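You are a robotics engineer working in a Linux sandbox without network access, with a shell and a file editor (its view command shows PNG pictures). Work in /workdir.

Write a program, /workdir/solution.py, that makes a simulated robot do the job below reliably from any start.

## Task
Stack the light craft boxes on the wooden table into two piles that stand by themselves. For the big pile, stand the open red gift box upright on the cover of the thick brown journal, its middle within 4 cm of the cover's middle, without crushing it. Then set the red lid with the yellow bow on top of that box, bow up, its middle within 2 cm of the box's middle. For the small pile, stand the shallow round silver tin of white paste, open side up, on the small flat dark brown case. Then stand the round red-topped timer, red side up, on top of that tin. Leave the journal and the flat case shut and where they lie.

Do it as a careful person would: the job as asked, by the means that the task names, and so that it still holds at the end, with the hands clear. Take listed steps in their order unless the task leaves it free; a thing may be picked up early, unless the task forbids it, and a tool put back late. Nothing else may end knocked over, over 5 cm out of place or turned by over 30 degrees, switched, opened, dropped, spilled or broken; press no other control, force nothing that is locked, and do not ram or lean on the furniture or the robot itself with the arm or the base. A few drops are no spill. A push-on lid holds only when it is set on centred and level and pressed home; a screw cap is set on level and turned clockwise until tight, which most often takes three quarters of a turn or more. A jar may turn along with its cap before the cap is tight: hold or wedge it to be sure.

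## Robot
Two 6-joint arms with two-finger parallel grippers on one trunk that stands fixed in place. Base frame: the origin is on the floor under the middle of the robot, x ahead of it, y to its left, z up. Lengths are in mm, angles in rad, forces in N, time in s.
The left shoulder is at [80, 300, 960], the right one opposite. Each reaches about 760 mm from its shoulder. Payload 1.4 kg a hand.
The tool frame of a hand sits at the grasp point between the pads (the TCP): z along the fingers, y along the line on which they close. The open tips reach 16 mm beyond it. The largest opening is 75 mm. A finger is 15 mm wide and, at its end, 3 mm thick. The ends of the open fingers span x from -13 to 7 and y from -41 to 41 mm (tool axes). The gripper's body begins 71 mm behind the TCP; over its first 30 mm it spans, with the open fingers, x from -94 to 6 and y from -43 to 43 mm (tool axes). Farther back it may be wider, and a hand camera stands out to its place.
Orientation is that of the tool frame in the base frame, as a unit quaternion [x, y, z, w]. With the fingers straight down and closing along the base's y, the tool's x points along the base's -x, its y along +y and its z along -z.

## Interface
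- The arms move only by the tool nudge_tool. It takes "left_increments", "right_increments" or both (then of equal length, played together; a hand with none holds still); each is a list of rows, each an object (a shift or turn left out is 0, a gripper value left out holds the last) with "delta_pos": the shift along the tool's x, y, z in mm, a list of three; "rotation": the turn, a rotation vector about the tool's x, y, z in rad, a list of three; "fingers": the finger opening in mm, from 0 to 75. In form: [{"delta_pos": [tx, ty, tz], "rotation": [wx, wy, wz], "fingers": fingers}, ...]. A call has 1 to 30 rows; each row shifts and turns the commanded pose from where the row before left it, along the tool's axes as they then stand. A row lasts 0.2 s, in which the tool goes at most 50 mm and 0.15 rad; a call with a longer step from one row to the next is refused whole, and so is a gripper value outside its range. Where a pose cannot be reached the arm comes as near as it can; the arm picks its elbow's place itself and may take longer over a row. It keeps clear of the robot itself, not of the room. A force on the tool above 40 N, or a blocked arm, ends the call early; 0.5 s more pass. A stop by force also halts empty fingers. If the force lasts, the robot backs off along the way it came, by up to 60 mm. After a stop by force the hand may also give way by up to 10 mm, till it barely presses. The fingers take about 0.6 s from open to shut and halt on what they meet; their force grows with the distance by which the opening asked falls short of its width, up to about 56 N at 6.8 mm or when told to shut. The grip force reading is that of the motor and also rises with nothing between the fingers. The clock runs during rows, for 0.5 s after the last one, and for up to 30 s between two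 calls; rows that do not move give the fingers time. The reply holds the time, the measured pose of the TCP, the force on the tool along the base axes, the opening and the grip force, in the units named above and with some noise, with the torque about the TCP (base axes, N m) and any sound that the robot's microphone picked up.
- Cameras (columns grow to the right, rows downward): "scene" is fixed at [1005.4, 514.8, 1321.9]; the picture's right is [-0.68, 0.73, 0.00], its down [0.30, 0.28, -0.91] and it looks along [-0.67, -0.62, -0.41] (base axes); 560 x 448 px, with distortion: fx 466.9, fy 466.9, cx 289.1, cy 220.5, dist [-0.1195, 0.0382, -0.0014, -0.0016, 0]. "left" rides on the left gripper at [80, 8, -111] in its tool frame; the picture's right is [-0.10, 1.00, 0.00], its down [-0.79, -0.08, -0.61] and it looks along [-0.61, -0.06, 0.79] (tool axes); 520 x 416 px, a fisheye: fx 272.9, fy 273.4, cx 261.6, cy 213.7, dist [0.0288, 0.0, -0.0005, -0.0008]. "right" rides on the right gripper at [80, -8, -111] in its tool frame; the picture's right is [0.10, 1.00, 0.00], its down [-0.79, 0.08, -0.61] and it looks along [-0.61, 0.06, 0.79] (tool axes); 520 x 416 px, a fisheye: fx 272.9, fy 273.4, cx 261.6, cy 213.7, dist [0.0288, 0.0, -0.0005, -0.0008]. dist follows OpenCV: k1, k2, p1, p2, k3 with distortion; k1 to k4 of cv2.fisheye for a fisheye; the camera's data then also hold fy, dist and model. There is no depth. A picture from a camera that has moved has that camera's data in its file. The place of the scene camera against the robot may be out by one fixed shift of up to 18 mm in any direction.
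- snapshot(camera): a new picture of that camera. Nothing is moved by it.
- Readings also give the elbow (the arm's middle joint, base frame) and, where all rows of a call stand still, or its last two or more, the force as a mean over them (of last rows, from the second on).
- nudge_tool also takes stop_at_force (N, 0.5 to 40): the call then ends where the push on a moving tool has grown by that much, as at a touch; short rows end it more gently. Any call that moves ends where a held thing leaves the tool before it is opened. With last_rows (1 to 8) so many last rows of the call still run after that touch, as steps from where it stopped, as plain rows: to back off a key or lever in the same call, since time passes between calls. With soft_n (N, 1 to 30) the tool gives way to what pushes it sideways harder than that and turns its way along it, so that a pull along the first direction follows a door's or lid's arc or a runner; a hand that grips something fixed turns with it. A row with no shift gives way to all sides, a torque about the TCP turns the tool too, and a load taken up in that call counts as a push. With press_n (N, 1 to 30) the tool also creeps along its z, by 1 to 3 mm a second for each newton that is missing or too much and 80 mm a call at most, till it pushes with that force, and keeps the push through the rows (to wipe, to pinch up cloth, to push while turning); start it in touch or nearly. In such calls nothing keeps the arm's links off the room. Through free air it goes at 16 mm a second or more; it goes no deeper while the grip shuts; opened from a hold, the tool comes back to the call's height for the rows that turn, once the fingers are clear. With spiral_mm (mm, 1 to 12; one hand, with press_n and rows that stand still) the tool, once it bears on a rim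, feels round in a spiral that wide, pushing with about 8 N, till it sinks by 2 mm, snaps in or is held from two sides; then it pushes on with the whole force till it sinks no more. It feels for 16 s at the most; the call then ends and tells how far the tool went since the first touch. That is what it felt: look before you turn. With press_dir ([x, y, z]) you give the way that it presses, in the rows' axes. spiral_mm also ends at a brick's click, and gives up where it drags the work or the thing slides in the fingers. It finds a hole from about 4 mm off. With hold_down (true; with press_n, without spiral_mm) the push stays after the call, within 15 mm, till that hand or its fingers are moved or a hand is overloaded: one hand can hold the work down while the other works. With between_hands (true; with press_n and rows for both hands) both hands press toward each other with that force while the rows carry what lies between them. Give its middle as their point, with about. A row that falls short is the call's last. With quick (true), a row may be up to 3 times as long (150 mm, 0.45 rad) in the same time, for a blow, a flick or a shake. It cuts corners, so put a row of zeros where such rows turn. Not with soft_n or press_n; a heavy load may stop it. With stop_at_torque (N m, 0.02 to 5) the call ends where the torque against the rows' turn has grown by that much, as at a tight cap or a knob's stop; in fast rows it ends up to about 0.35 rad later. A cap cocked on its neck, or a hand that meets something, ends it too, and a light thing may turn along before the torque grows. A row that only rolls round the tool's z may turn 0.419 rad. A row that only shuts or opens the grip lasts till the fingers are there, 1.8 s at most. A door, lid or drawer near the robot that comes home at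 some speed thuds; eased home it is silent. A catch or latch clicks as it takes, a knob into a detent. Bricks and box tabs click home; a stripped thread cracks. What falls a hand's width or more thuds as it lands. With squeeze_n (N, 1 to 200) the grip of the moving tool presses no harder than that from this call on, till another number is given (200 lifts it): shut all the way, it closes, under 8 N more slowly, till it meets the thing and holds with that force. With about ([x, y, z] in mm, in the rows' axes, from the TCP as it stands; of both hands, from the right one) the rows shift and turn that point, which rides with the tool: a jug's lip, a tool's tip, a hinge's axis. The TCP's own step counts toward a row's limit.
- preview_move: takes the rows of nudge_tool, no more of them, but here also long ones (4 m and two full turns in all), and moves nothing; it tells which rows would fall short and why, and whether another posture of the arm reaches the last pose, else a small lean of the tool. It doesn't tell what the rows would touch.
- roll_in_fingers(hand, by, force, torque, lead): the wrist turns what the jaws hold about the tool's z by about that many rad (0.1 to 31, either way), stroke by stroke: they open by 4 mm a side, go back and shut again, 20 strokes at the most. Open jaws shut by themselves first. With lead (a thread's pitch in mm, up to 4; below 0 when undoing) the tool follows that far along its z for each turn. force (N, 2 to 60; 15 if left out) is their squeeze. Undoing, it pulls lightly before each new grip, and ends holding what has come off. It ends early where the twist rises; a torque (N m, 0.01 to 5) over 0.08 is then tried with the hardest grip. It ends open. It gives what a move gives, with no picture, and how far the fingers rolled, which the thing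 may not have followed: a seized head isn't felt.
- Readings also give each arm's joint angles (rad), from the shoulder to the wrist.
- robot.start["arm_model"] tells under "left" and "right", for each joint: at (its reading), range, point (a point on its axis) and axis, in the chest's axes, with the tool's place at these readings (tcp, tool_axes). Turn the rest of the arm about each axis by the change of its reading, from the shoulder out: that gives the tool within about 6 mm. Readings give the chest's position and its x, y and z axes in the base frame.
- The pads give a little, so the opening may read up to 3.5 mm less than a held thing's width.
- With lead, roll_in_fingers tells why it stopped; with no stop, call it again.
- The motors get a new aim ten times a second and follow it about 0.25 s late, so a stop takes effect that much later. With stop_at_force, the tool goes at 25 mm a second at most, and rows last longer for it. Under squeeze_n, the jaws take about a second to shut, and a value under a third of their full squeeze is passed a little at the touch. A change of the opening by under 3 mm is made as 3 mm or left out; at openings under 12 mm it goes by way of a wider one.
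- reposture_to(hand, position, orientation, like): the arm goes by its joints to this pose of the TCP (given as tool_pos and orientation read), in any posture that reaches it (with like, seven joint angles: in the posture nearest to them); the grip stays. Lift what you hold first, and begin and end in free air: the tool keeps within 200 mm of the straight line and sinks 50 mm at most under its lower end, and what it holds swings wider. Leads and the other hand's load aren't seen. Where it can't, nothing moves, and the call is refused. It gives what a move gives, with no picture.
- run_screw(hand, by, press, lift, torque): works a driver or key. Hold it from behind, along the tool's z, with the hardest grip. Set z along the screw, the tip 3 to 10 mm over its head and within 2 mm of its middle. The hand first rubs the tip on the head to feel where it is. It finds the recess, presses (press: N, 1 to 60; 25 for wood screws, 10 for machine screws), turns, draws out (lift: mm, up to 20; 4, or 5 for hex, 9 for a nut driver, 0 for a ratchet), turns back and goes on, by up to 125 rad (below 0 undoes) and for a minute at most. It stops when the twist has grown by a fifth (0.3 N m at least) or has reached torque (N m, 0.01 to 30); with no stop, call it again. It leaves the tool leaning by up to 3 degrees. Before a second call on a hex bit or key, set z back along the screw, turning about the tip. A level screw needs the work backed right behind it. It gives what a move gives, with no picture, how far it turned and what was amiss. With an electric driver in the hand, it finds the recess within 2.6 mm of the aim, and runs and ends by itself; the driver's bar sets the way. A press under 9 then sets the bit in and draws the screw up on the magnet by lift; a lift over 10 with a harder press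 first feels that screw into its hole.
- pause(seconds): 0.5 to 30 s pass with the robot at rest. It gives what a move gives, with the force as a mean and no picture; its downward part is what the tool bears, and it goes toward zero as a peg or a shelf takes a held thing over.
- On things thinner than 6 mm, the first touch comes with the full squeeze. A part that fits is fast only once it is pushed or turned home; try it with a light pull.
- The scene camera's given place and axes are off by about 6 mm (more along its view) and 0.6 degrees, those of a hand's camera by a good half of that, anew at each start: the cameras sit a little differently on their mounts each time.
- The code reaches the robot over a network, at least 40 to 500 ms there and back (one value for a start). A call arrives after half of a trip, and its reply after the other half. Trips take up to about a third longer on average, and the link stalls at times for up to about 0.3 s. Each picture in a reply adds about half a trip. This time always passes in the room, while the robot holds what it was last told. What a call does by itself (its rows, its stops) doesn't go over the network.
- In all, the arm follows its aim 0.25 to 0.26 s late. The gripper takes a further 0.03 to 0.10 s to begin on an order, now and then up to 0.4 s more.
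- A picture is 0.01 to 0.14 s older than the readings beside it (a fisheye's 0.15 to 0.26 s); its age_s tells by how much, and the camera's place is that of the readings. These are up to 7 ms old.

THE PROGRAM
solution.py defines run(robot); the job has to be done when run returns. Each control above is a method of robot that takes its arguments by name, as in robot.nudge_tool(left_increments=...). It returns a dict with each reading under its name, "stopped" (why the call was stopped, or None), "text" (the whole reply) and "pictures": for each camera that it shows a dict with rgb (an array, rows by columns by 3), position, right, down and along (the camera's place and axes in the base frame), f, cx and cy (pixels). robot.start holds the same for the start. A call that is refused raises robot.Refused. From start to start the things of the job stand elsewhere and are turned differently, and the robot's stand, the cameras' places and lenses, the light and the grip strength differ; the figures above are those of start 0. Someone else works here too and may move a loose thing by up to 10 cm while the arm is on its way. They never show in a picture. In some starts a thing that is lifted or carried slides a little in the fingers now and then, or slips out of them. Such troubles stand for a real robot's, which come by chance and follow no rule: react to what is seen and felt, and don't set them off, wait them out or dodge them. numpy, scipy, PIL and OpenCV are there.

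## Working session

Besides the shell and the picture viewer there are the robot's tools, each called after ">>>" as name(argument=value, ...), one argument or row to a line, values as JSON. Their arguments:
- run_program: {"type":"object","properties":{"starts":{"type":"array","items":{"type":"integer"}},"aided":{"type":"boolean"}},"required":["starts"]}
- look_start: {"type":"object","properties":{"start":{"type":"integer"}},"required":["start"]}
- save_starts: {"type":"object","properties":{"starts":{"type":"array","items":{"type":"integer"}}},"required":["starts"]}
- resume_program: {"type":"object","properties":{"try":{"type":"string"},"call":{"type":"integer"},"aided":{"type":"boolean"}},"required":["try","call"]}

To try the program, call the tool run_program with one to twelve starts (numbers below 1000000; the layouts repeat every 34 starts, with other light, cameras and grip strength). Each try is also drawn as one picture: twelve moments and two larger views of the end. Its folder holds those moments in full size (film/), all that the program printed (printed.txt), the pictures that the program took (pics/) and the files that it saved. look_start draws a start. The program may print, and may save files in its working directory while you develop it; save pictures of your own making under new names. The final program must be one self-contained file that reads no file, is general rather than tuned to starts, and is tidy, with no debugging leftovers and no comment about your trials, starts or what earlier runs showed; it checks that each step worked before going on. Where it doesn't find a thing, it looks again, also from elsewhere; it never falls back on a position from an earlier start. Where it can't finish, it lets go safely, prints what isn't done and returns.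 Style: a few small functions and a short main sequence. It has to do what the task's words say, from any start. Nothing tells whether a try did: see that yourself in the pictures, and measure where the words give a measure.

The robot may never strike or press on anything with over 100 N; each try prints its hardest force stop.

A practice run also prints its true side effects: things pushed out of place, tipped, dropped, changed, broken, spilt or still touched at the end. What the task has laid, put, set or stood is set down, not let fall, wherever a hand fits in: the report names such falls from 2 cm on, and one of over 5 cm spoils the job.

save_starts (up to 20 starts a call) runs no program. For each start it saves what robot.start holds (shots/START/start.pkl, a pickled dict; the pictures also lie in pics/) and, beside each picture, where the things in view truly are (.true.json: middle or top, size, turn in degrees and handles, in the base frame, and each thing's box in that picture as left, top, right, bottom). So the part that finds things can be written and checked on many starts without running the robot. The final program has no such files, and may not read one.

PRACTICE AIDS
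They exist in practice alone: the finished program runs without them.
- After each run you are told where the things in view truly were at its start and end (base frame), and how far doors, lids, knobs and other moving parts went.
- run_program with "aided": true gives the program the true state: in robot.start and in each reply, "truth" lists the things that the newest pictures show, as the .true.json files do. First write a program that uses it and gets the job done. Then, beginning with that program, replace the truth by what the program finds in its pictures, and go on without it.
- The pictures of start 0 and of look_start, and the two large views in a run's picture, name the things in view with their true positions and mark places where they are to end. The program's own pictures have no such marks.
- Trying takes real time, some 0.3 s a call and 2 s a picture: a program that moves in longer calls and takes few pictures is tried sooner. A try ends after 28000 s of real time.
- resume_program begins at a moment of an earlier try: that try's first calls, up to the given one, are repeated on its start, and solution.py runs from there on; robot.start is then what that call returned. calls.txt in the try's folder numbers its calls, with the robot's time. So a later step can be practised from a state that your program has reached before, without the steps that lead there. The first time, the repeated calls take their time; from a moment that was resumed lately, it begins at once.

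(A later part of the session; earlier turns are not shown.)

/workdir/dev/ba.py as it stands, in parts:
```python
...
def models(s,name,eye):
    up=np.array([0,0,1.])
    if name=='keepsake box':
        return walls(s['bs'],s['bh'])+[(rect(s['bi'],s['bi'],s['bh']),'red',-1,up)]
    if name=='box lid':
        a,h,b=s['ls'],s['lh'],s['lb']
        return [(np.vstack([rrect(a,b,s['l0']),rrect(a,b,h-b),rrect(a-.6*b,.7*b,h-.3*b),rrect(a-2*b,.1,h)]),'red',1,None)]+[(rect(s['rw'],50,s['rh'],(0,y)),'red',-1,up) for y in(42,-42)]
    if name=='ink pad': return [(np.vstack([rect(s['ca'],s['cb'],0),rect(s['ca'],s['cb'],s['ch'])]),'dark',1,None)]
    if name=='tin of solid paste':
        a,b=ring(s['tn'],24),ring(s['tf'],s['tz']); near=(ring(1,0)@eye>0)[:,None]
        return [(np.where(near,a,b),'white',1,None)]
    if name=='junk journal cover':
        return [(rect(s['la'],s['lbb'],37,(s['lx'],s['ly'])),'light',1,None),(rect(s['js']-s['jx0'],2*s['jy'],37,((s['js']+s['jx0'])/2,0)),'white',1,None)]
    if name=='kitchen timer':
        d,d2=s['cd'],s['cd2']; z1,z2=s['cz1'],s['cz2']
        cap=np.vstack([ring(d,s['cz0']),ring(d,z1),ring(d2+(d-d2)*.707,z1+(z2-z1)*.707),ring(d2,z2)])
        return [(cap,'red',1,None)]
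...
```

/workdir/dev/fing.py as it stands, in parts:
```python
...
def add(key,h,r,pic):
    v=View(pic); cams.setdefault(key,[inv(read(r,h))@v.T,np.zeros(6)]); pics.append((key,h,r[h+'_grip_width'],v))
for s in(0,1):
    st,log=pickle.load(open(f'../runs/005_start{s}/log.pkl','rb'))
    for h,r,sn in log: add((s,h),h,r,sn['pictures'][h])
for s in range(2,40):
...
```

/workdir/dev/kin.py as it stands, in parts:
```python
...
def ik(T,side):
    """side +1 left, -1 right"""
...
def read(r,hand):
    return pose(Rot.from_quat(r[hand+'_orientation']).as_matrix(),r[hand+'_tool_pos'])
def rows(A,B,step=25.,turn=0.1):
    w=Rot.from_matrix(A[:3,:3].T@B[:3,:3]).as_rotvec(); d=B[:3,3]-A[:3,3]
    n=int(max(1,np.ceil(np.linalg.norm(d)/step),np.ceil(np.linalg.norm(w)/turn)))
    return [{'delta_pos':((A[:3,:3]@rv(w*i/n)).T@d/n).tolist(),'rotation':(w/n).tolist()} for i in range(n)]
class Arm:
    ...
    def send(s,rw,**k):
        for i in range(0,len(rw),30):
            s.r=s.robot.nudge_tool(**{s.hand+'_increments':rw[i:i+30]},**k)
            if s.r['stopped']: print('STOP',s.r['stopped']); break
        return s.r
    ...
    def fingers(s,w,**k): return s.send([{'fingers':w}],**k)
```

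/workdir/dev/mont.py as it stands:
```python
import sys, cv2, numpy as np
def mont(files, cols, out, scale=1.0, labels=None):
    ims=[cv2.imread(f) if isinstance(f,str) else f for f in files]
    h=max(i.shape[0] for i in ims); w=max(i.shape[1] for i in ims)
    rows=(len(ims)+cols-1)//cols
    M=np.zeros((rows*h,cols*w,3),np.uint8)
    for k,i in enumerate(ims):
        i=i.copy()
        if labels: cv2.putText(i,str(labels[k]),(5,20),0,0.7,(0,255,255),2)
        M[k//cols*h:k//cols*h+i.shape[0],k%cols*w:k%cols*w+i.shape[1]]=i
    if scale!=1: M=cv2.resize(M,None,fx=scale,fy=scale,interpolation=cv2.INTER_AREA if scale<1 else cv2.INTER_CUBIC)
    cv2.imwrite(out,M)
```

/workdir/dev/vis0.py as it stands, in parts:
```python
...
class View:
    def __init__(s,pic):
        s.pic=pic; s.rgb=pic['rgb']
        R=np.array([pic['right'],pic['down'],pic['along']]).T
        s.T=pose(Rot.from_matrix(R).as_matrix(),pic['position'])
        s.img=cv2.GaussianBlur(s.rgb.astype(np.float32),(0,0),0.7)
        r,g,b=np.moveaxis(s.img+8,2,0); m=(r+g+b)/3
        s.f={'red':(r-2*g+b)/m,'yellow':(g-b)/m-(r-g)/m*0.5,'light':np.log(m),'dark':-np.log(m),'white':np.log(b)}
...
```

```bash
cd /workdir/dev; rm fr.py; python3 - <<'E'
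import pickle,sys
from kin import *
np.set_printoptions(precision=1,suppress=True,linewidth=170)
st,log=pickle.load(open('../runs/006_start0/log.pkl','rb'))
for i,(C,r) in enumerate(log):
    T=read(r,'right'); q=ik(C,-1)[0]; qm=ik(T,-1)[0]
    if i<50 or i%3==0: print(i,C[:3,3].astype(int),T[:3,3]-C[:3,3],((qm-q)*1000).round().astype(int),r['right_ft_force'])
E
```

```text
0 [ 400 -250 1030] [-2.6 -1.3  0.9] [-5 -5 -1 12  6 -7] [-1.9, -1.3, 1.0]
1 [ 700 -150 1015] [-0.6 -1.1  7.6] [ -1 -14   4  -2   0   0] [-14.3, -3.8, -3.9]
2 [ 700 -150  985] [ -1.2  -1.1 -16.4] [ -1  29 -15  24  -1  -1] [8.4, 1.8, 1.0]
3 [ 700 -150  983] [ -0.5  -0.8 -10.8] [ -1  22 -16  21  -1   0] [3.9, 1.0, -0.4]
4 [ 700 -150  981] [ 0.4 -0.4 -8.1] [ -1  19 -15  13   0   0] [15.6, 2.1, 3.1]
5 [ 700 -150  979] [  0.3  -0.8 -10.3] [ -1  22 -16  15  -1   0] [7.7, 1.5, 1.5]
6 [ 700 -150  982] [ -0.1  -0.7 -12.8] [-1 17  6 -3 -2  0] [-4.8, -1.6, -3.3]
7 [ 700 -150  985] [ -0.3  -0.8 -14.1] [ -1  14  16 -10  -1   0] [-2.2, -1.0, -2.6]
8 [ 700 -150  988] [ -0.1  -0.8 -11.3] [ -1  10  15 -10   0   0] [-10.8, -2.0, -3.2]
9 [ 700 -150  991] [ 0.9 -0.3 -5.2] [ 0  7  6 -8 -2  1] [5.3, 0.6, 0.3]
10 [ 700 -150  994] [-0.2 -0.4 -8.1] [  0   2  23 -16  -2   2] [-3.3, -1.3, -2.3]
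11 [ 700 -150  997] [ 0.2 -0.5 -3.2] [ 0  0 11 -9 -2  1] [0.1, 0.0, -1.4]
12 [ 700 -150 1000] [-0.5 -0.3 -3.9] [  0  -6  25 -17  -3   1] [-4.0, -0.8, -1.4]
13 [ 700 -150 1003] [ 0.1 -0.4  2.4] [  0  -9  12 -11  -1   1] [-6.5, -1.1, -2.2]
14 [ 700 -150 1000] [ 0.1 -0.3  5. ] [ 0 -5 -5  3 -1  1] [3.1, -0.5, 1.9]
15 [ 700 -150  997] [-1.  -0.5  1.5] [ 0 -1 -8 12 -2  1] [3.5, 0.4, 2.6]
16 [ 700 -150  994] [-0.7 -0.1  1.2] [  0   2 -11  13   0   0] [6.3, 1.4, 2.4]
17 [ 700 -150  991] [-0.8 -0.4 -2.9] [ 0  6 -8 13 -1  0] [4.7, 1.2, 1.1]
18 [ 700 -150  988] [ 0.1 -0.2 -2.9] [  0  13 -20  18  -1   0] [4.3, 1.2, 1.2]
19 [ 700 -150  985] [ 0.1 -1.1 -4.5] [ -2  12 -14  15   1  -1] [9.9, 2.3, 1.9]
20 [ 700 -150  982] [ 0.   0.3 -4.9] [  1  14 -15  14  -1   1] [7.3, 1.4, 2.8]
21 [ 700 -150  979] [-0.5 -0.3 -8.1] [  0  17 -13  16   1  -1] [5.5, 0.5, -0.2]
22 [ 700 -148  979] [-0.6 -1.8 -8. ] [-3 14 -8 14  3 -2] [6.5, 0.1, 0.3]
23 [ 700 -146  979] [-1.4 -1.9 -8.2] [-3  7  6  6  4 -4] [-9.5, -2.6, -3.3]
24 [ 700 -144  979] [-1.2 -1.6 -6.5] [-3  6  4  6  4 -4] [-4.1, -0.7, -2.1]
25 [ 700 -142  979] [-1.2 -2.  -4.9] [-3  2  6  5  4 -5] [-0.2, -1.8, -1.5]
26 [ 700 -140  979] [-0.2 -1.5  0.1] [-2 -2  2  1  1 -4] [-6.5, -3.2, -3.2]
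27 [ 700 -138  979] [-0.5 -0.7  0.8] [-2 -5  6 -2  5 -3] [-8.5, -2.4, -3.2]
28 [ 700 -140  979] [-0.3  0.6  1.1] [ 1 -2  0  0  1 -3] [-4.2, -1.4, -1.5]
29 [ 700 -142  979] [-0.1  1.5  1.1] [ 3 -1  0 -2 -1 -1] [2.2, 0.6, 1.1]
30 [ 700 -144  979] [0.1 2.1 0.9] [  4   4 -10   6  -3   2] [3.5, 0.6, 1.7]
31 [ 700 -146  979] [ 0.1  3.1 -0.4] [  6   7 -12   7  -6   2] [4.9, 2.0, 2.2]
32 [ 700 -148  979] [-0.8  2.6 -4.5] [ 5 10 -8  9 -6  5] [5.6, 2.2, 1.3]
33 [ 700 -150  979] [-0.4  3.3 -4.3] [  7  14 -16  13  -7   6] [13.0, 4.4, 2.2]
34 [ 700 -152  979] [-0.3  2.4 -7.7] [  5  17 -10   9  -7   7] [2.6, 0.7, 0.1]
35 [ 700 -154  979] [-0.2  2.4 -8.6] [  5  19 -12  11  -6   7] [7.8, 1.3, 0.9]
36 [ 698 -154  979] [-0.1  2.  -9.6] [  4  21 -15  13  -6   7] [7.9, 1.3, 0.6]
37 [ 696 -154  979] [ -0.8   1.6 -10. ] [ 4 16 -4  7 -5  7] [8.7, 1.6, 2.0]
38 [ 694 -154  979] [-0.2  1.3 -9.7] [  3  22 -18  18  -7   6] [8.6, 1.2, 2.3]
39 [ 692 -154  979] [-0.1  1.1 -9.4] [  2  20 -12  12  -4   6] [9.9, 2.7, 1.2]
40 [ 690 -154  979] [-0.5  1.3 -9.8] [  3  19 -11  13  -3   4] [12.2, 1.8, 2.8]
41 [ 688 -154  979] [-0.4  0.6 -9.5] [  1  20 -13  16  -2   4] [7.7, 1.8, 1.2]
42 [ 690 -154  979] [-2.4  0.6 -9.8] [ 2  9  8  7 -3  4] [-0.5, -0.4, -1.0]
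43 [ 692 -154  979] [-2.1  0.6 -4.4] [ 3 -1 11  1 -5  5] [-11.8, -2.0, -3.5]
44 [ 694 -154  979] [-1.   1.4  7.1] [  4 -15   7  -5  -7   6] [-7.2, -2.2, -1.0]
45 [ 696 -154  979] [-0.8  1.4  5.6] [  4 -11   5  -4  -6   6] [-9.6, -1.8, -1.8]
46 [ 698 -154  979] [-0.4  1.8  6.4] [  4 -11   4  -5  -7   6] [-11.9, -2.1, -2.5]
47 [ 700 -154  979] [-0.6  1.9  6.9] [  4 -12   4  -4  -7   6] [-7.6, -1.8, -2.2]
48 [ 702 -154  979] [-0.1  2.2  6.4] [ 5 -9  0 -3 -7  7] [-11.2, -3.3, -1.4]
49 [ 702 -154  979] [0.  2.  6.7] [ 4 -8 -3 -2 -7  6] [-8.0, -1.7, -1.3]
51 [ 460 -120  930] [0.7 0.  5.1] [ -3 -10  -6   8   7  -3] [1.2, -0.8, 2.4]
54 [ 460 -120  924] [1.  0.5 4.5] [-3 -8 -4  2  8 -2] [1.0, -0.4, 2.7]
57 [ 460 -120  933] [-1.6 -1.  -6.9] [ -3  10  14 -15   8  -3] [-0.4, -0.2, -2.8]
60 [ 460 -120  942] [-1.5 -0.6 -6.9] [ -2  10  13 -15   7  -2] [-0.3, -0.7, -2.4]
63 [ 460 -120  945] [-1.7 -0.7 -4.3] [-2  4  8 -3  7 -2] [0.1, -1.2, -1.3]
66 [ 460 -120  936] [0.7 0.7 4.9] [-2 -9 -5  4  7 -2] [0.5, -1.1, 2.4]
69 [ 460 -120  927] [1.  0.6 4.4] [-2 -7 -7  7  5 -2] [0.4, -0.5, 1.7]
72 [ 460 -116  924] [-1.1 -0.9  1.7] [-4 -9  4  3  9 -4] [-1.8, -1.2, 1.2]
75 [ 460 -110  924] [-2.7 -2.2 -0.7] [ -5 -10  11   3   9  -4] [-3.3, -2.9, -1.9]
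78 [ 460 -112  924] [-1.7  0.7 -1.7] [2 0 3 1 2 1] [-1.0, -0.5, 0.1]
81 [ 460 -118  924] [ 0.3  1.8 -1.8] [ 3  9 -5  1 -1  5] [1.5, 1.3, 0.2]
84 [ 460 -124  924] [ 0.   1.4 -2.2] [ 3  8 -4  2 -1  7] [3.2, 2.6, 0.6]
87 [ 454 -124  924] [ 0.3  0.8 -2.1] [ 0  8 -5  3  3  2] [5.0, 3.2, -1.4]
90 [ 448 -124  924] [ 1.2  0.  -3.5] [-4 14 -6  1  6  1] [4.5, 0.9, -0.3]
93 [ 454 -124  924] [-2.9 -0.5 -2.1] [ 2 -5 11 -1 -2  4] [-2.5, -0.7, -1.0]
96 [ 460 -124  924] [-3.1  0.2 -0.2] [ 4 -9 11 -1 -4  4] [-5.0, -1.7, 1.2]
```

```bash
cd /workdir/dev; cat > core.py <<'E'
"""Stack the craft boxes into two piles.

Lengths are in mm; headings and tilts of a hand are in degrees, all other angles in rad.
Poses are 4 x 4 matrices in the base frame. A thing's origin is the middle of its foot.
"""
from collections import namedtuple

import cv2
import numpy as np
from numpy.linalg import inv, norm
from scipy.spatial.transform import Rotation

TABLE = 800.0
UP = np.array([0.0, 0.0, 1.0])


class Trouble(Exception):
    """A step did not work."""


# ---------------------------------------------------------------- geometry

def pose(shift=(0, 0, 0), turn=(0, 0, 0)):
    result = np.eye(4)
    result[:3, :3] = Rotation.from_rotvec(turn).as_matrix()
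    result[:3, 3] = shift
    return result


def apply(frame, points):
    return points @ frame[:3, :3].T + frame[:3, 3]


def turn_between(a, b):
    return Rotation.from_matrix(a[:3, :3].T @ b[:3, :3]).as_rotvec()


def blend(a, b, share):
    result = a @ pose(turn=turn_between(a, b) * share)
    result[:3, 3] += (b[:3, 3] - a[:3, 3]) * share
    return result


def raised(frame, height):
    return pose(UP * height) @ frame


def yaw_of(frame):
    return np.degrees(np.arctan2(frame[1, 0], frame[0, 0]))


def wrap(angle, period=360):
    return (angle + period / 2) % period - period / 2


def tool_pose(point, heading, tilt):
    """Fingers that lean from straight down by `tilt` toward `heading` and close level."""
    return pose(point, UP * np.radians(heading)) @ pose(turn=(0, np.radians(180 - tilt), 0))


def joints(tool, side):
    """The six joint angles for a tool pose, and how far the arm is stretched."""
    x, y, z = tool[:3, :3].T
    wrist = tool[:3, 3] - 166.1 * z - 44.1 * x - (60, 300 * side, 960)
    swing = np.arctan2(wrist[1], wrist[0])
    out = np.array([np.cos(swing), np.sin(swing), 0])
    pitch = np.arctan2(z @ out, z[2]) % (2 * np.pi)
    r, h = wrist @ out - 20 - 74.1 * np.sin(pitch), wrist[2] - 74.1 * np.cos(pitch)
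    upper, fore, crook = 264.0, 252.3, 0.2405
    bend = np.arccos(np.clip((r * r + h * h - upper ** 2 - fore ** 2) / (2 * upper * fore), -1, 1))
    shoulder = np.arctan2(r, h) - np.arctan2(fore * np.sin(bend), upper + fore * np.cos(bend))
    hinge = np.cos(pitch) * out - np.sin(pitch) * UP
    angles = [swing, shoulder, bend + crook, pitch - shoulder - bend - crook,
              np.arcsin(z @ np.cross(UP, out)), np.arctan2(-y @ hinge, x @ hinge)]
    return np.array(angles), np.hypot(r, h)


# ---------------------------------------------------------------- shapes

# A patch is a convex set of points whose outline shows as a step in one colour cue.
# It is seen only from the side that `facing` points to, if that is given.
Patch = namedtuple("Patch", "points cue facing", defaults=[None])
# `top` are the level patches by which a thing is searched for, `period` its symmetry in degrees.
Shape = namedtuple("Shape", "name height period patches top")


def oblong(length, width, z, centre=(0, 0), corner=0.0):
    arcs = np.radians([0, 45, 90] if corner else [0])
    return np.array([(centre[0] + sx * (length / 2 - corner + corner * np.cos(a)),
                      centre[1] + sy * (width / 2 - corner + corner * np.sin(a)), z)
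                     for sx in (1, -1) for sy in (1, -1) for a in arcs])


def ring(diameter, z):
    angles = np.linspace(0, 2 * np.pi, 48, endpoint=False)
    return np.c_[diameter / 2 * np.cos(angles), diameter / 2 * np.sin(angles), np.full(48, z)]


def box_shape():
    wall = np.array([(64.8, y, z) for y in (-64.8, 64.8) for z in (0, 97)])
    turns = [pose(turn=UP * k * np.pi / 2) for k in range(4)]
    mouth = Patch(oblong(129, 129, 97), "not red", UP)
    walls = [Patch(apply(t, wall), "red", t[:3, 0]) for t in turns]
    return Shape("box", 97, 90, walls + [mouth], [mouth, mouth._replace(cue="pale")])


def lid_shape():
    layers = [(139, 0, 5), (139, 25.7, 5), (136, 29.3, 3.5), (129, 30.8, 0)]
    body = Patch(np.vstack([oblong(s, s, z, corner=c) for s, z, c in layers]), "red")
    ribbon = [Patch(oblong(18.8, 44, 30.4, (0, y)), "not red", UP) for y in (42, -42)]
    return Shape("lid", 30.5, 180, [body] + ribbon, [Patch(oblong(139, 139, 30), "red")] + ribbon)


def journal_shape():
    label = Patch(oblong(80.5, 55.5, 37, (12, 25)), "light", UP)
    spine = Patch(oblong(26, 200, 37, (-60.8, 0)), "white", UP)
    return Shape("journal", 37, 360, [label, spine], [label, spine])


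def case_shape():
    body = Patch(np.vstack([oblong(109.5, 71.5, z) for z in (0, 15.5)]), "dark")
    return Shape("case", 15, 180, [body], [Patch(oblong(110, 72, 12), "dark")])


def tin_shape():
    def paste(eye):
        """The rim hides the paste's near edge; its far edge lies lower."""
        return np.where((ring(1, 0) @ eye > 0)[:, None], ring(71.8, 24), ring(69.4, 19.9))
    return Shape("tin", 24, 0, [Patch(paste, "white")], [Patch(ring(70, 22), "white"), Patch(ring(70, 22), "pale")])


def timer_shape():
    cap = Patch(np.vstack([ring(61, 50.2), ring(61, 51.6), ring(56.6, 57), ring(46, 59.3)]), "red")
    return Shape("timer", 60, 0, [cap], [Patch(ring(62, 54), "red")])


BOX, LID, JOURNAL = box_shape(), lid_shape(), journal_shape()
CASE, TIN, TIMER = case_shape(), tin_shape(), timer_shape()

# One finger, from its gripping face outward: its hull, and the straight edges that its camera sees.
FINGER = np.array([(9, 0, 17), (9, 3, 17), (-5, 0, 17), (-15, 0, 4), (9, 21, -48),
                   (9, 21, -62), (9, 0, -62), (-58, 0, -62), (-58, 21, -62)], float)
FINGER_EDGES = np.array([[(-45.4, 0, -43.0), (-18.3, 0, -1.6)], [(8.6, 1.7, 11.1), (8.6, 5.0, -7.4)],
                         [(8.9, 6.9, -16.5), (9.0, 18.2, -43.9)]])
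PALM = np.array([(x, y, z) for x in (-94, 9) for y in (-55, 55) for z in (-56, -125)], float)


def outline(points, eye, step=4.0):
    """Points along the outline of a convex set as seen from `eye`, and the outline's direction."""
    ahead = points.mean(0) - eye
    across = np.cross(ahead, (0.3, 0.5, 0.1))
    axes = np.array([across, np.cross(ahead, across), ahead])
    seen = (points - eye) @ (axes / norm(axes, axis=1)[:, None]).T
    flat = seen[:, :2] / np.maximum(seen[:, 2:], 1)
    corners = points[cv2.convexHull(flat.astype(np.float32), returnPoints=False)[:, 0]]
    sides = np.roll(corners, -1, 0) - corners
    lengths = norm(sides, axis=1)
    ends = np.cumsum(lengths)
    way = np.arange(step / 2, ends[-1], step)
    k = np.searchsorted(ends, way)
    along = sides[k] / lengths[k, None]
    return corners[k] + along * (way - ends[k] + lengths[k])[:, None], along


def edges_of(shape, eye):
    """(points, directions, cue) of each patch of a shape that shows from `eye`."""
    for points, cue, facing in shape.patches:
        points = points(eye) if callable(points) else points
        sight = eye - points.mean(0)
        if facing is None or sight @ facing > 0.12 * norm(sight):
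            yield *outline(points, eye), cue


# ---------------------------------------------------------------- pictures

class Picture:
    """A fisheye picture with its colour cues and a mask of what is hidden."""

    def __init__(self, data):
        self.data = data
        self.colour = cv2.GaussianBlur(data["rgb"].astype(np.float32), (0, 0), 0.7)
        r, g, b = np.moveaxis(self.colour + 8, 2, 0)
        grey = (r + g + b) / 3
        red = (r - 2 * g + b) / grey
        self.cues = {"red": red, "not red": -red, "light": np.log(grey), "dark": -np.log(grey),
                     "white": np.log(b), "pale": np.log(b / r)}
        self.hidden = cv2.dilate((data["rgb"].max(2) < 3).astype(np.uint8), np.ones((5, 5), np.uint8))

    def pixels(self, points):
        d, k = self.data, self.data["dist"]
        radius = norm(points[..., :2], axis=-1, keepdims=True) + 1e-9
        angle = np.arctan2(radius, points[..., 2:])
        bent = angle * np.polyval([k[3], k[2], k[1], k[0], 1], np.minimum(angle, 1.4) ** 2)
        return points[..., :2] / radius * bent * (d["f"], d["fy"]) + (d["cx"], d["cy"])

    def cover(self, points, frame):
        """Mask of the pixels that a convex set covers; `frame` is its pose in the camera."""
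        mask = np.zeros_like(self.hidden)
        rim = self.pixels(apply(frame, outline(points, inv(frame)[:3, 3])[0]))
        cv2.fillPoly(mask, [rim.round().astype(np.int32)], 1)
        return cv2.dilate(mask, np.ones((7, 7), np.uint8))

    def hide(self, points, frame):
        self.hidden |= self.cover(points, frame)

    @staticmethod
    def sample(image, pixels):
        return cv2.remap(image, pixels.astype(np.float32), None, cv2.INTER_LINEAR,
                         borderMode=cv2.BORDER_REPLICATE)

    def shows(self, pixels):
        return cv2.remap(self.hidden, pixels.astype(np.float32), None, cv2.INTER_NEAREST, borderValue=1) == 0

    def find_edges(self, frame, points, along, cue, reach):
        """Look across an outline for the step in its cue: pixels, normals, found, in view."""
        centre = self.pixels(apply(frame, points))
        normal = (self.pixels(apply(frame, points + along / 2)) - centre)[:, ::-1] * (1, -1)
        normal /= norm(normal, axis=1, keepdims=True) + 1e-9
        offsets = np.arange(-reach - 2, reach + 2.1, 0.5)
        line = centre[:, None] + normal[:, None] * offsets[:, None]
        value, shown = self.sample(self.cues[cue], line), self.shows(line)
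        drop = ((value[:, :-4] - value[:, 4:]) * shown[:, 2:-2])[:, 2:-2]
        best = (drop * np.exp(-0.5 * (offsets[4:-4] / reach) ** 2)).argmax(1)
        rows = np.arange(len(best))
        colours = self.sample(self.colour, line)[rows[:, None], best[:, None] + np.arange(9)]
        change = colours[:, -1] - colours[:, 0]
        share = np.einsum("nkc,nc->nk", colours - colours[:, :1], change) / (norm(change, axis=1)[:, None] ** 2 + 1e-6)
        offset = offsets[best + 4] + np.clip(2 - np.trapezoid(share, axis=1) / 2, -1.5, 1.5)
        in_view = shown[:, len(offsets) // 2]
        return centre + normal * offset[:, None], normal, in_view & (drop[rows, best] > 0.1), in_view


# `match` is the share of the outline in view that lies on an edge, `seen` the share that is in view.
Fit = namedtuple("Fit", "values match seen")


def fit(picture, edges, place, spread, reaches=(14, 10, 7, 5, 3, 2, 2)):
    """Find the values for which place(values), a pose in the camera, lays edges(eye) on the picture's."""
    values, prior = np.zeros(len(spread)), np.diag(1 / np.square(spread))
    for reach in reaches:
        frame = place(values)
        parts = [(p, *picture.find_edges(frame, p, along, cue, reach)) for p, along, cue in edges(inv(frame)[:3, 3])]
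        if not parts:
            return Fit(values, 0, 0)
        points, pixels, normals, found, in_view = (np.concatenate(column) for column in zip(*parts))

        def misses(v):
            return np.sum((picture.pixels(apply(place(v), points)) - pixels) * normals, axis=1)

        miss = misses(values)
        slope = np.array([(misses(values + step) - miss) / 1e-4 for step in np.eye(len(values)) * 1e-4]).T
        change = np.zeros(len(values))
        for _ in range(6):
            weight = found / (reach * (1 + (4 * (miss + slope @ change) / reach) ** 2))
            change = -np.linalg.solve(slope.T * weight @ slope + prior, slope.T * weight @ miss + prior @ values)
        values = values + change
    on_edge = found & (abs(misses(values)) < 1.0)
    return Fit(values, on_edge.sum() / max(in_view.sum(), 1), in_view.mean())


def candidates(picture, camera, shape, level, count=4):
    """The likeliest poses of a thing that stands at height `level`, from the contrast round its top."""
    cell, margin = 4.0, 34
    xs, ys = np.arange(160, 1020, cell), np.arange(-680, 680, cell)
    grid = np.stack([*np.meshgrid(xs, ys, indexing="ij"), np.zeros((len(xs), len(ys)))], -1)
    maps = []
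    for points, cue, _ in shape.top:
        pixels = picture.pixels(apply(inv(camera), grid + UP * (level + points[0, 2])))
        flat = picture.sample(cv2.GaussianBlur(picture.cues[cue], (0, 0), 1.2), pixels)
        rim, along = outline(points, points.mean(0) + UP * 500, 14.0)
        maps.append((np.where(picture.shows(pixels), flat, np.nan), rim, np.cross(UP, along) * 6))
    yaws = np.radians(np.arange(0, shape.period or 1, 6))
    scores = np.zeros((len(yaws), len(xs) - 2 * margin, len(ys) - 2 * margin), np.float32)

    def shifted(flat, i, j):
        return flat[margin + i:i - margin, margin + j:j - margin]

    for score, yaw in zip(scores, yaws):
        for flat, rim, outward in maps:
            inner, outer = (np.rint(apply(pose(turn=UP * yaw), rim + s * outward)[:, :2] / cell).astype(int)
                            for s in (-1, 1))
            for a, b in zip(inner, outer):
                step = np.clip(shifted(flat, *a) - shifted(flat, *b), -0.35, 0.35)
                score += np.where(np.isnan(step), 0, step)
    for _ in range(count):
        k, i, j = np.unravel_index(scores.argmax(), scores.shape)
        yield pose((xs[i + margin], ys[j + margin], level), UP * yaws[k])
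        scores[:, max(i - 5, 0):i + 6, max(j - 5, 0):j + 6] = -np.inf


# ---------------------------------------------------------------- a hand

class Hand:
    """One arm with its camera. Its readings are corrected by what the camera sees."""

    def __init__(self, robot, name):
        self.robot, self.name, self.side = robot, name, 1 if name == "left" else -1
        self.reply = robot.start
        self.command = self.reading
        self.twist, self.sag = np.zeros(3), 0.0
        data = robot.start["pictures"][name]
        camera = pose(data["position"], Rotation.from_matrix(np.c_[data["right"], data["down"], data["along"]]).as_rotvec())
        self.mount = inv(self.reading) @ camera

    @property
    def reading(self):
        turn = Rotation.from_quat(self.reply[self.name + "_orientation"]).as_rotvec()
        return pose(self.reply[self.name + "_tool_pos"], turn)

    @property
    def opening(self):
        return self.reply[self.name + "_grip_width"]

    @property
    def tool(self):
        return raised(self.reading, self.sag) @ pose(turn=self.twist)

    def as_read(self, tool):
        return raised(tool, -self.sag) @ pose(turn=-self.twist)

    def send(self, rows, **options):
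        for first in range(0, len(rows), 30):
            self.reply = self.robot.nudge_tool(**{self.name + "_increments": rows[first:first + 30]}, **options)
            if self.reply["stopped"]:
                self.command = self.reading
                return False
        return True

    def steer(self, commands, stride, **options):
        """Take the commanded pose along straight lines through `commands`."""
        rows = []
        for goal in commands:
            start = self.command
            count = int(max(norm(goal[:3, 3] - start[:3, 3]) / stride, norm(turn_between(start, goal)) * 250 / stride)) + 1
            for k in range(count):
                after = blend(start, goal, (k + 1) / count)
                rows.append({"delta_pos": (inv(self.command) @ after)[:3, 3].tolist(),
                             "rotation": turn_between(self.command, after).tolist()})
                self.command = after
        return self.send(rows, **options)

    def move(self, *tools, stride=25.0, **options):
        return self.steer([self.as_read(t) for t in tools], stride, **options)

    def home_in(self, tool, within=(1.0, 1.0, 2.5), tries=5):
        """Make up for the joints' friction until the tool is at `tool`."""
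        for _ in range(tries):
            miss, turn = tool[:3, 3] - self.tool[:3, 3], turn_between(self.reading, self.as_read(tool))
            if np.all(abs(miss) < within) and norm(turn) < 0.015:
                break
            self.steer([pose(miss * 0.8) @ self.command @ pose(turn=turn * 0.8)], 10)

    def grip(self, opening, squeeze=200):
        self.send([{"fingers": opening}], squeeze_n=squeeze)

    def snapshot(self):
        self.reply = self.robot.pause(seconds=0.5)
        return Picture(self.robot.snapshot(camera=self.name)["pictures"][self.name])

    def look(self):
        picture = self.snapshot()
        picture.hide(PALM, inv(self.mount))
        for side in (1, -1):
            picture.hide((FINGER + (0, self.opening / 2, 0)) * (1, side, 1), inv(self.mount))
        return picture

    def calibrate(self, picture):
        """Find how the camera sits on its mount from the outline of the open fingers."""
        parts = []
        for side in (1, -1):
            for a, b in (FINGER_EDGES + (0, self.opening / 2, 0)) * (1, side, 1):
                points = np.linspace(a, b, 16)
                parts.append((points, np.tile((b - a) / norm(b - a) * side, (16, 1)), "dark"))
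        start = self.mount

        def place(v):
            return inv(pose(v[:3]) @ start @ pose(turn=v[3:]))

        result = fit(picture, lambda eye: parts, place, [4, 4, 4, 0.003, 0.003, 0.003], (20, 16, 12, 8, 5, 3, 2, 2))
        if result.match > 0.6:
            self.mount = inv(place(result.values))
        return result

    def match(self, picture, shape, guess, **options):
        """Fit a thing that stands level near `guess`, along with the errors of the readings."""
        reading = self.reading

        def thing(v):
            return pose((v[0], v[1], 0)) @ guess @ pose(turn=UP * v[2])

        def place(v):
            return inv(raised(reading, self.sag + v[3]) @ pose(turn=self.twist + v[4:]) @ self.mount) @ thing(v)

        result = fit(picture, lambda eye: edges_of(shape, eye), place,
                     [20, 20, 0.2 if shape.period else 1e-4, 5, 0.025, 0.025, 0.025], **options)
        return thing(result.values), result

    def adopt(self, result):
        self.sag += result.values[3]
        self.twist = self.twist + result.values[4:]

    def search(self, picture, shape, level):
        guesses = candidates(picture, self.tool @ self.mount, shape, level)
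        return sorted((self.match(picture, shape, g) for g in guesses), key=lambda m: -m[1].match * m[1].seen ** 0.5)

    def held(self, picture, shape, guess, **options):
        """The pose in the tool's frame of a thing that is held about like `guess`."""
        result = fit(picture, lambda eye: edges_of(shape, eye), lambda v: inv(self.mount) @ guess @ pose(v[:3], v[3:]),
                     [6, 6, 6, 0.08, 0.08, 0.08 if shape.period else 1e-4], **options)
        return guess @ pose(result.values[:3], result.values[3:]), result
E
cat > dbg.py <<'E'
import pickle,json,numpy as np,cv2
from core import *
np.set_printoptions(precision=1,suppress=True,linewidth=170)
NAMES={'keepsake box':BOX,'box lid':LID,'junk journal cover':JOURNAL,'ink pad':CASE,'tin of solid paste':TIN,'kitchen timer':TIMER}
def truth(things):
    o={}
    for t in things:
        if t['name'] in NAMES:
            c=t.get('centre',t.get('top')); z=t['foot_top_z'][0] if 'foot_top_z' in t else 800
            o[NAMES[t['name']].name]=pose((c[0],c[1],z),UP*np.radians(t['yaw']))
    return o
def draw(pic,items,im=None,flip=True,k=1):
    im=pic.data['rgb'][...,::-1].copy()
    im[cv2.morphologyEx(pic.hidden,cv2.MORPH_GRADIENT,np.ones((2,2),np.uint8))>0]=(255,0,255)
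    if k!=1: im=cv2.resize(im,None,fx=k,fy=k,interpolation=cv2.INTER_CUBIC)
    for shape,C,col in items:
        for p,a,c in edges_of(shape,inv(C)[:3,3]):
            for u in pic.pixels(apply(C,p)):
                u=((u+.5)*k-.5).round().astype(int); cv2.rectangle(im,tuple(u),tuple(u+1),col,-1)
    return cv2.rotate(im,cv2.ROTATE_180) if flip else im
class Fake:
    def __init__(s,start): s.start=start; s.q=[]
    def pause(s,seconds): return s.r
    def snapshot(s,camera): return s.s
E
cat > t1.py <<'E'
from dbg import *
import time
from mont import mont
for s in range(40):
    d=pickle.load(open(f'../shots/{s}/start.pkl','rb'))
    for h in('left','right'):
        H=Hand(Fake(d),h); r=H.calibrate(Picture(d['pictures'][h]))
        if s<3 or r.match<.8: print(s,h,r.values[:3],'%.2f'%r.match)
ims=[]
for run in('004_start0','004_start2'):
  st,log=pickle.load(open(f'../runs/{run}/log.pkl','rb')); O=truth(st['truth']); F=Fake(st)
  Hs={h:Hand(F,h) for h in('left','right')}
  for h in Hs: Hs[h].calibrate(Picture(st['pictures'][h]))
  for i in(0,7,22):
    h,F.r,F.s=log[i]; H=Hs[h]; pic=H.look(); it=[]
    for sh in NAMES.values():
        t=time.time(); m=H.search(pic,sh,800); T,r=m[0]
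        print(run,i,sh.name,(T-O[sh.name])[:2,3],'%.1f'%wrap(yaw_of(T)-yaw_of(O[sh.name]),sh.period or 1e-3),['%.2f/%.2f'%(r.match,r.seen) for _,r in m],'%.1f'%r.values[3],np.degrees(r.values[4:]),'%.2fs'%(time.time()-t))
E
python3 t1.py
```

```text
0 left [-2.7 -5.3  3.5] 0.95
0 right [3.  0.3 2.4] 0.82
1 left [ 4.1  0.3 -1. ] 0.96
1 right [ 5.7 -1.3 -1. ] 0.97
2 left [ 1.9  2.3 -3.3] 0.92
2 right [-8.   3.4  4.3] 0.96
6 right [ 3.1  1.8 -3.5] 0.77
004_start0 0 box [3.4 8.4] 2.5 ['0.79/0.83', '0.25/1.00', '0.16/1.00', '0.16/0.88'] 0.3 [ 1.9  0.1 -0.1] 0.16s
004_start0 0 lid [-4.5  6.7] 3.0 ['0.85/0.87', '0.84/0.87', '0.47/0.74', '0.28/1.00'] -1.8 [ 1.9 -0.2 -0.1] 0.22s
004_start0 0 journal [118.7 539.8] -178.5 ['0.51/1.00', '0.50/1.00', '0.43/1.00', '0.40/1.00'] 0.1 [ 0.3 -0.7 -0.3] 0.30s
004_start0 0 case [-130.8 -325.8] -85.7 ['0.48/0.85', '0.37/1.00', '0.37/1.00', '0.36/1.00'] 2.6 [ 0.6 -0.4  0. ] 0.11s
004_start0 0 tin [-14.8   7.2] -0.0 ['0.91/1.00', '0.48/0.59', '0.31/0.88', '0.20/1.00'] -3.1 [ 1.5  0.4 -0. ] 0.06s
004_start0 0 timer [-16.7  21.1] 0.0 ['1.00/1.00', '0.56/0.82', '0.38/1.00', '0.36/1.00'] -0.9 [ 1.1  0.2 -0.1] 0.04s
004_start0 7 box [7.4 2.1] 2.5 ['0.72/0.92', '0.26/0.88', '0.12/0.95', '0.10/0.81'] -1.2 [ 0.9  0.9 -0.4] 0.16s
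004_start0 7 lid [-1.3  0. ] 3.0 ['0.85/1.00', '0.85/1.00', '0.84/1.00', '0.25/1.00'] -1.0 [ 1.1  0.9 -0.3] 0.22s
004_start0 7 journal [-1.9 11. ] 2.3 ['1.00/0.90', '0.78/0.72', '0.63/1.00', '0.36/0.93'] -1.7 [ 0.8  1.3 -0.4] 0.36s
004_start0 7 case [-1. 36.] -86.4 ['0.49/0.94', '0.47/0.82', '0.42/0.93', '0.37/0.99'] -1.5 [ 0.7  0.6 -0.7] 0.17s
004_start0 7 tin [-9.3 -0.1] -0.0 ['0.96/1.00', '0.27/1.00', '0.25/1.00', '0.20/1.00'] -1.6 [ 1.   0.6 -0.2] 0.05s
004_start0 7 timer [ -18.8 -401.7] -0.0 ['0.36/1.00', '0.28/1.00', '0.24/1.00', '0.24/1.00'] -0.7 [ 0.1  0.  -0. ] 0.04s
004_start0 22 box [ 19.2 270.8] -39.4 ['0.21/0.72', '0.16/0.81', '0.15/0.82', '0.07/1.00'] 0.1 [ 0.1 -0.4  0.2] 0.16s
004_start0 22 lid [-5.5  1.8] -0.0 ['0.85/1.00', '0.60/0.76', '0.34/0.92', '0.29/0.95'] 3.7 [ 1.1 -2.4  0.3] 0.21s
004_start0 22 journal [-299.1  155.7] -163.1 ['0.38/1.00', '0.42/0.73', '0.37/0.73', '0.22/0.97'] -1.0 [-0.1  0.3  0. ] 0.29s
004_start0 22 case [-160.7 -104.6] 59.2 ['0.65/1.00', '0.48/1.00', '0.47/0.99', '0.44/1.00'] 0.0 [0.1 0.  0.1] 0.10s
004_start0 22 tin [-9.2  5. ] 0.0 ['0.98/0.77', '0.39/1.00', '0.18/1.00', '0.09/1.00'] 2.8 [ 0.9 -0.9  0.1] 0.05s
004_start0 22 timer [-2.6  7. ] -0.0 ['1.00/1.00', '0.50/1.00', '0.36/1.00', '0.32/1.00'] 5.1 [-0.  -1.5 -0.1] 0.04s
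004_start2 0 box [-4.5 -3.2] -1.7 ['0.89/0.83', '0.35/0.49', '0.15/0.93', '0.14/0.76'] 2.3 [-1.3  1.1  0. ] 0.18s
004_start2 0 lid [ 2.7 -8.1] -1.5 ['0.87/0.62', '0.33/1.00', '0.25/0.96', '0.14/0.75'] 2.1 [-0.5  1.1 -0. ] 0.21s
004_start2 0 journal [-22.7 469.6] -76.5 ['0.44/1.00', '0.33/1.00', '0.28/0.99', '0.22/0.92'] -0.2 [0.4 0.1 0.1] 0.30s
004_start2 0 case [  40.5 -224.6] 87.8 ['0.50/1.00', '0.49/1.00', '0.31/0.93', '0.26/0.92'] -0.9 [ 0.3  0.7 -0.1] 0.10s
004_start2 0 tin [ 9.1 -8.7] 0.0 ['0.91/1.00', '0.47/0.54', '0.30/1.00', '0.20/1.00'] 0.2 [-0.7  0.5  0.1] 0.05s
004_start2 0 timer [ 14.9 -20.9] -0.0 ['1.00/0.68', '0.32/1.00', '0.31/0.98', '0.28/1.00'] -0.1 [-0.2 -0.4  0.2] 0.04s
004_start2 7 box [-5.   0.4] -2.4 ['0.79/0.57', '0.39/0.50', '0.11/0.80', '0.03/0.81'] -1.0 [-0.7  1.1  0.1] 0.14s
004_start2 7 lid [ 4.2 -2.1] -2.6 ['0.86/0.92', '0.86/0.92', '0.30/1.00', '0.28/1.00'] -0.9 [-0.9  1.4  0.3] 0.20s
004_start2 7 journal [  4.4 -12.5] -2.7 ['1.00/0.78', '1.00/0.78', '0.34/1.00', '0.20/1.00'] 0.0 [-0.6  1.3  0.3] 0.26s
004_start2 7 case [ -61.4 -181.8] 84.0 ['0.63/1.00', '0.49/0.89', '0.38/1.00', '0.27/1.00'] -1.9 [ 0.2  0.3 -0.1] 0.09s
004_start2 7 tin [14.7 -0.6] 0.0 ['0.96/1.00', '0.45/1.00', '0.20/1.00', '0.18/1.00'] -0.1 [-0.3  0.6  0.2] 0.05s
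004_start2 7 timer [25.3 -8. ] -0.0 ['1.00/0.53', '0.30/1.00', '0.28/1.00', '0.26/1.00'] 0.1 [0.2 0.  0.2] 0.04s
004_start2 22 box [ 32.1 213.6] -4.5 ['0.15/0.93', '0.12/1.00', '0.12/1.00', '0.10/1.00'] -0.1 [-1.1 -0.1  0.3] 0.15s
004_start2 22 lid [-7.8 -9.5] -1.2 ['0.82/0.85', '0.43/0.60', '0.32/1.00', '0.16/1.00'] -1.6 [-1.2  2.6 -0.3] 0.19s
004_start2 22 journal [-318.9  127.7] -62.6 ['0.37/1.00', '0.36/1.00', '0.34/0.93', '0.22/1.00'] -1.2 [-0.4  0.7 -0. ] 0.27s
004_start2 22 case [ -71.  -162.5] 84.1 ['0.65/1.00', '0.53/0.89', '0.41/1.00', '0.33/1.00'] -2.8 [-0.8  1.   0.1] 0.09s
004_start2 22 tin [ 3. -9.] -0.0 ['0.98/0.79', '0.54/1.00', '0.45/1.00', '0.43/1.00'] -1.8 [-1.1  0.9 -0. ] 0.05s
004_start2 22 timer [  95.9 -468.3] -0.0 ['0.42/1.00', '0.38/1.00', '0.32/1.00', '0.30/1.00'] 0.5 [ 0.5 -0.4  0.2] 0.04s
```

```bash
cd /workdir/dev; cat > t2.py <<'E'
from dbg import *
from mont import mont
ims=[]
for run in('004_start0','004_start2'):
  st,log=pickle.load(open(f'../runs/{run}/log.pkl','rb')); O=truth(st['truth']); F=Fake(st)
  Hs={h:Hand(F,h) for h in('left','right')}
  for h in Hs: Hs[h].calibrate(Picture(st['pictures'][h]))
  for i in(7,):
    h,F.r,F.s=log[i]; H=Hs[h]; pic=H.look(); C=H.tool@H.mount
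    g=list(candidates(pic,C,CASE,800)); print([(x[:2,3],yaw_of(x)) for x in g],O['case'][:2,3],yaw_of(O['case']))
    ims.append(draw(pic,[(CASE,inv(C)@x,(0,255,0)) for x in g]))
mont(ims,2,'m.png')
E
python3 t2.py
```

```text
[(array([ 464., -288.]), np.float64(29.999999999999996)), (array([552.,  68.]), np.float64(36.0)), (array([ 616., -188.]), np.float64(84.0)), (array([ 620., -160.]), np.float64(89.99999999999999))] [565.  32.] 117.0
[(array([528.,  48.]), np.float64(96.00000000000001)), (array([ 472., -120.]), np.float64(96.00000000000001)), (array([ 544., -344.]), np.float64(162.0)), (array([ 656., -144.]), np.float64(174.0))] [536.  66.] 7.0
```

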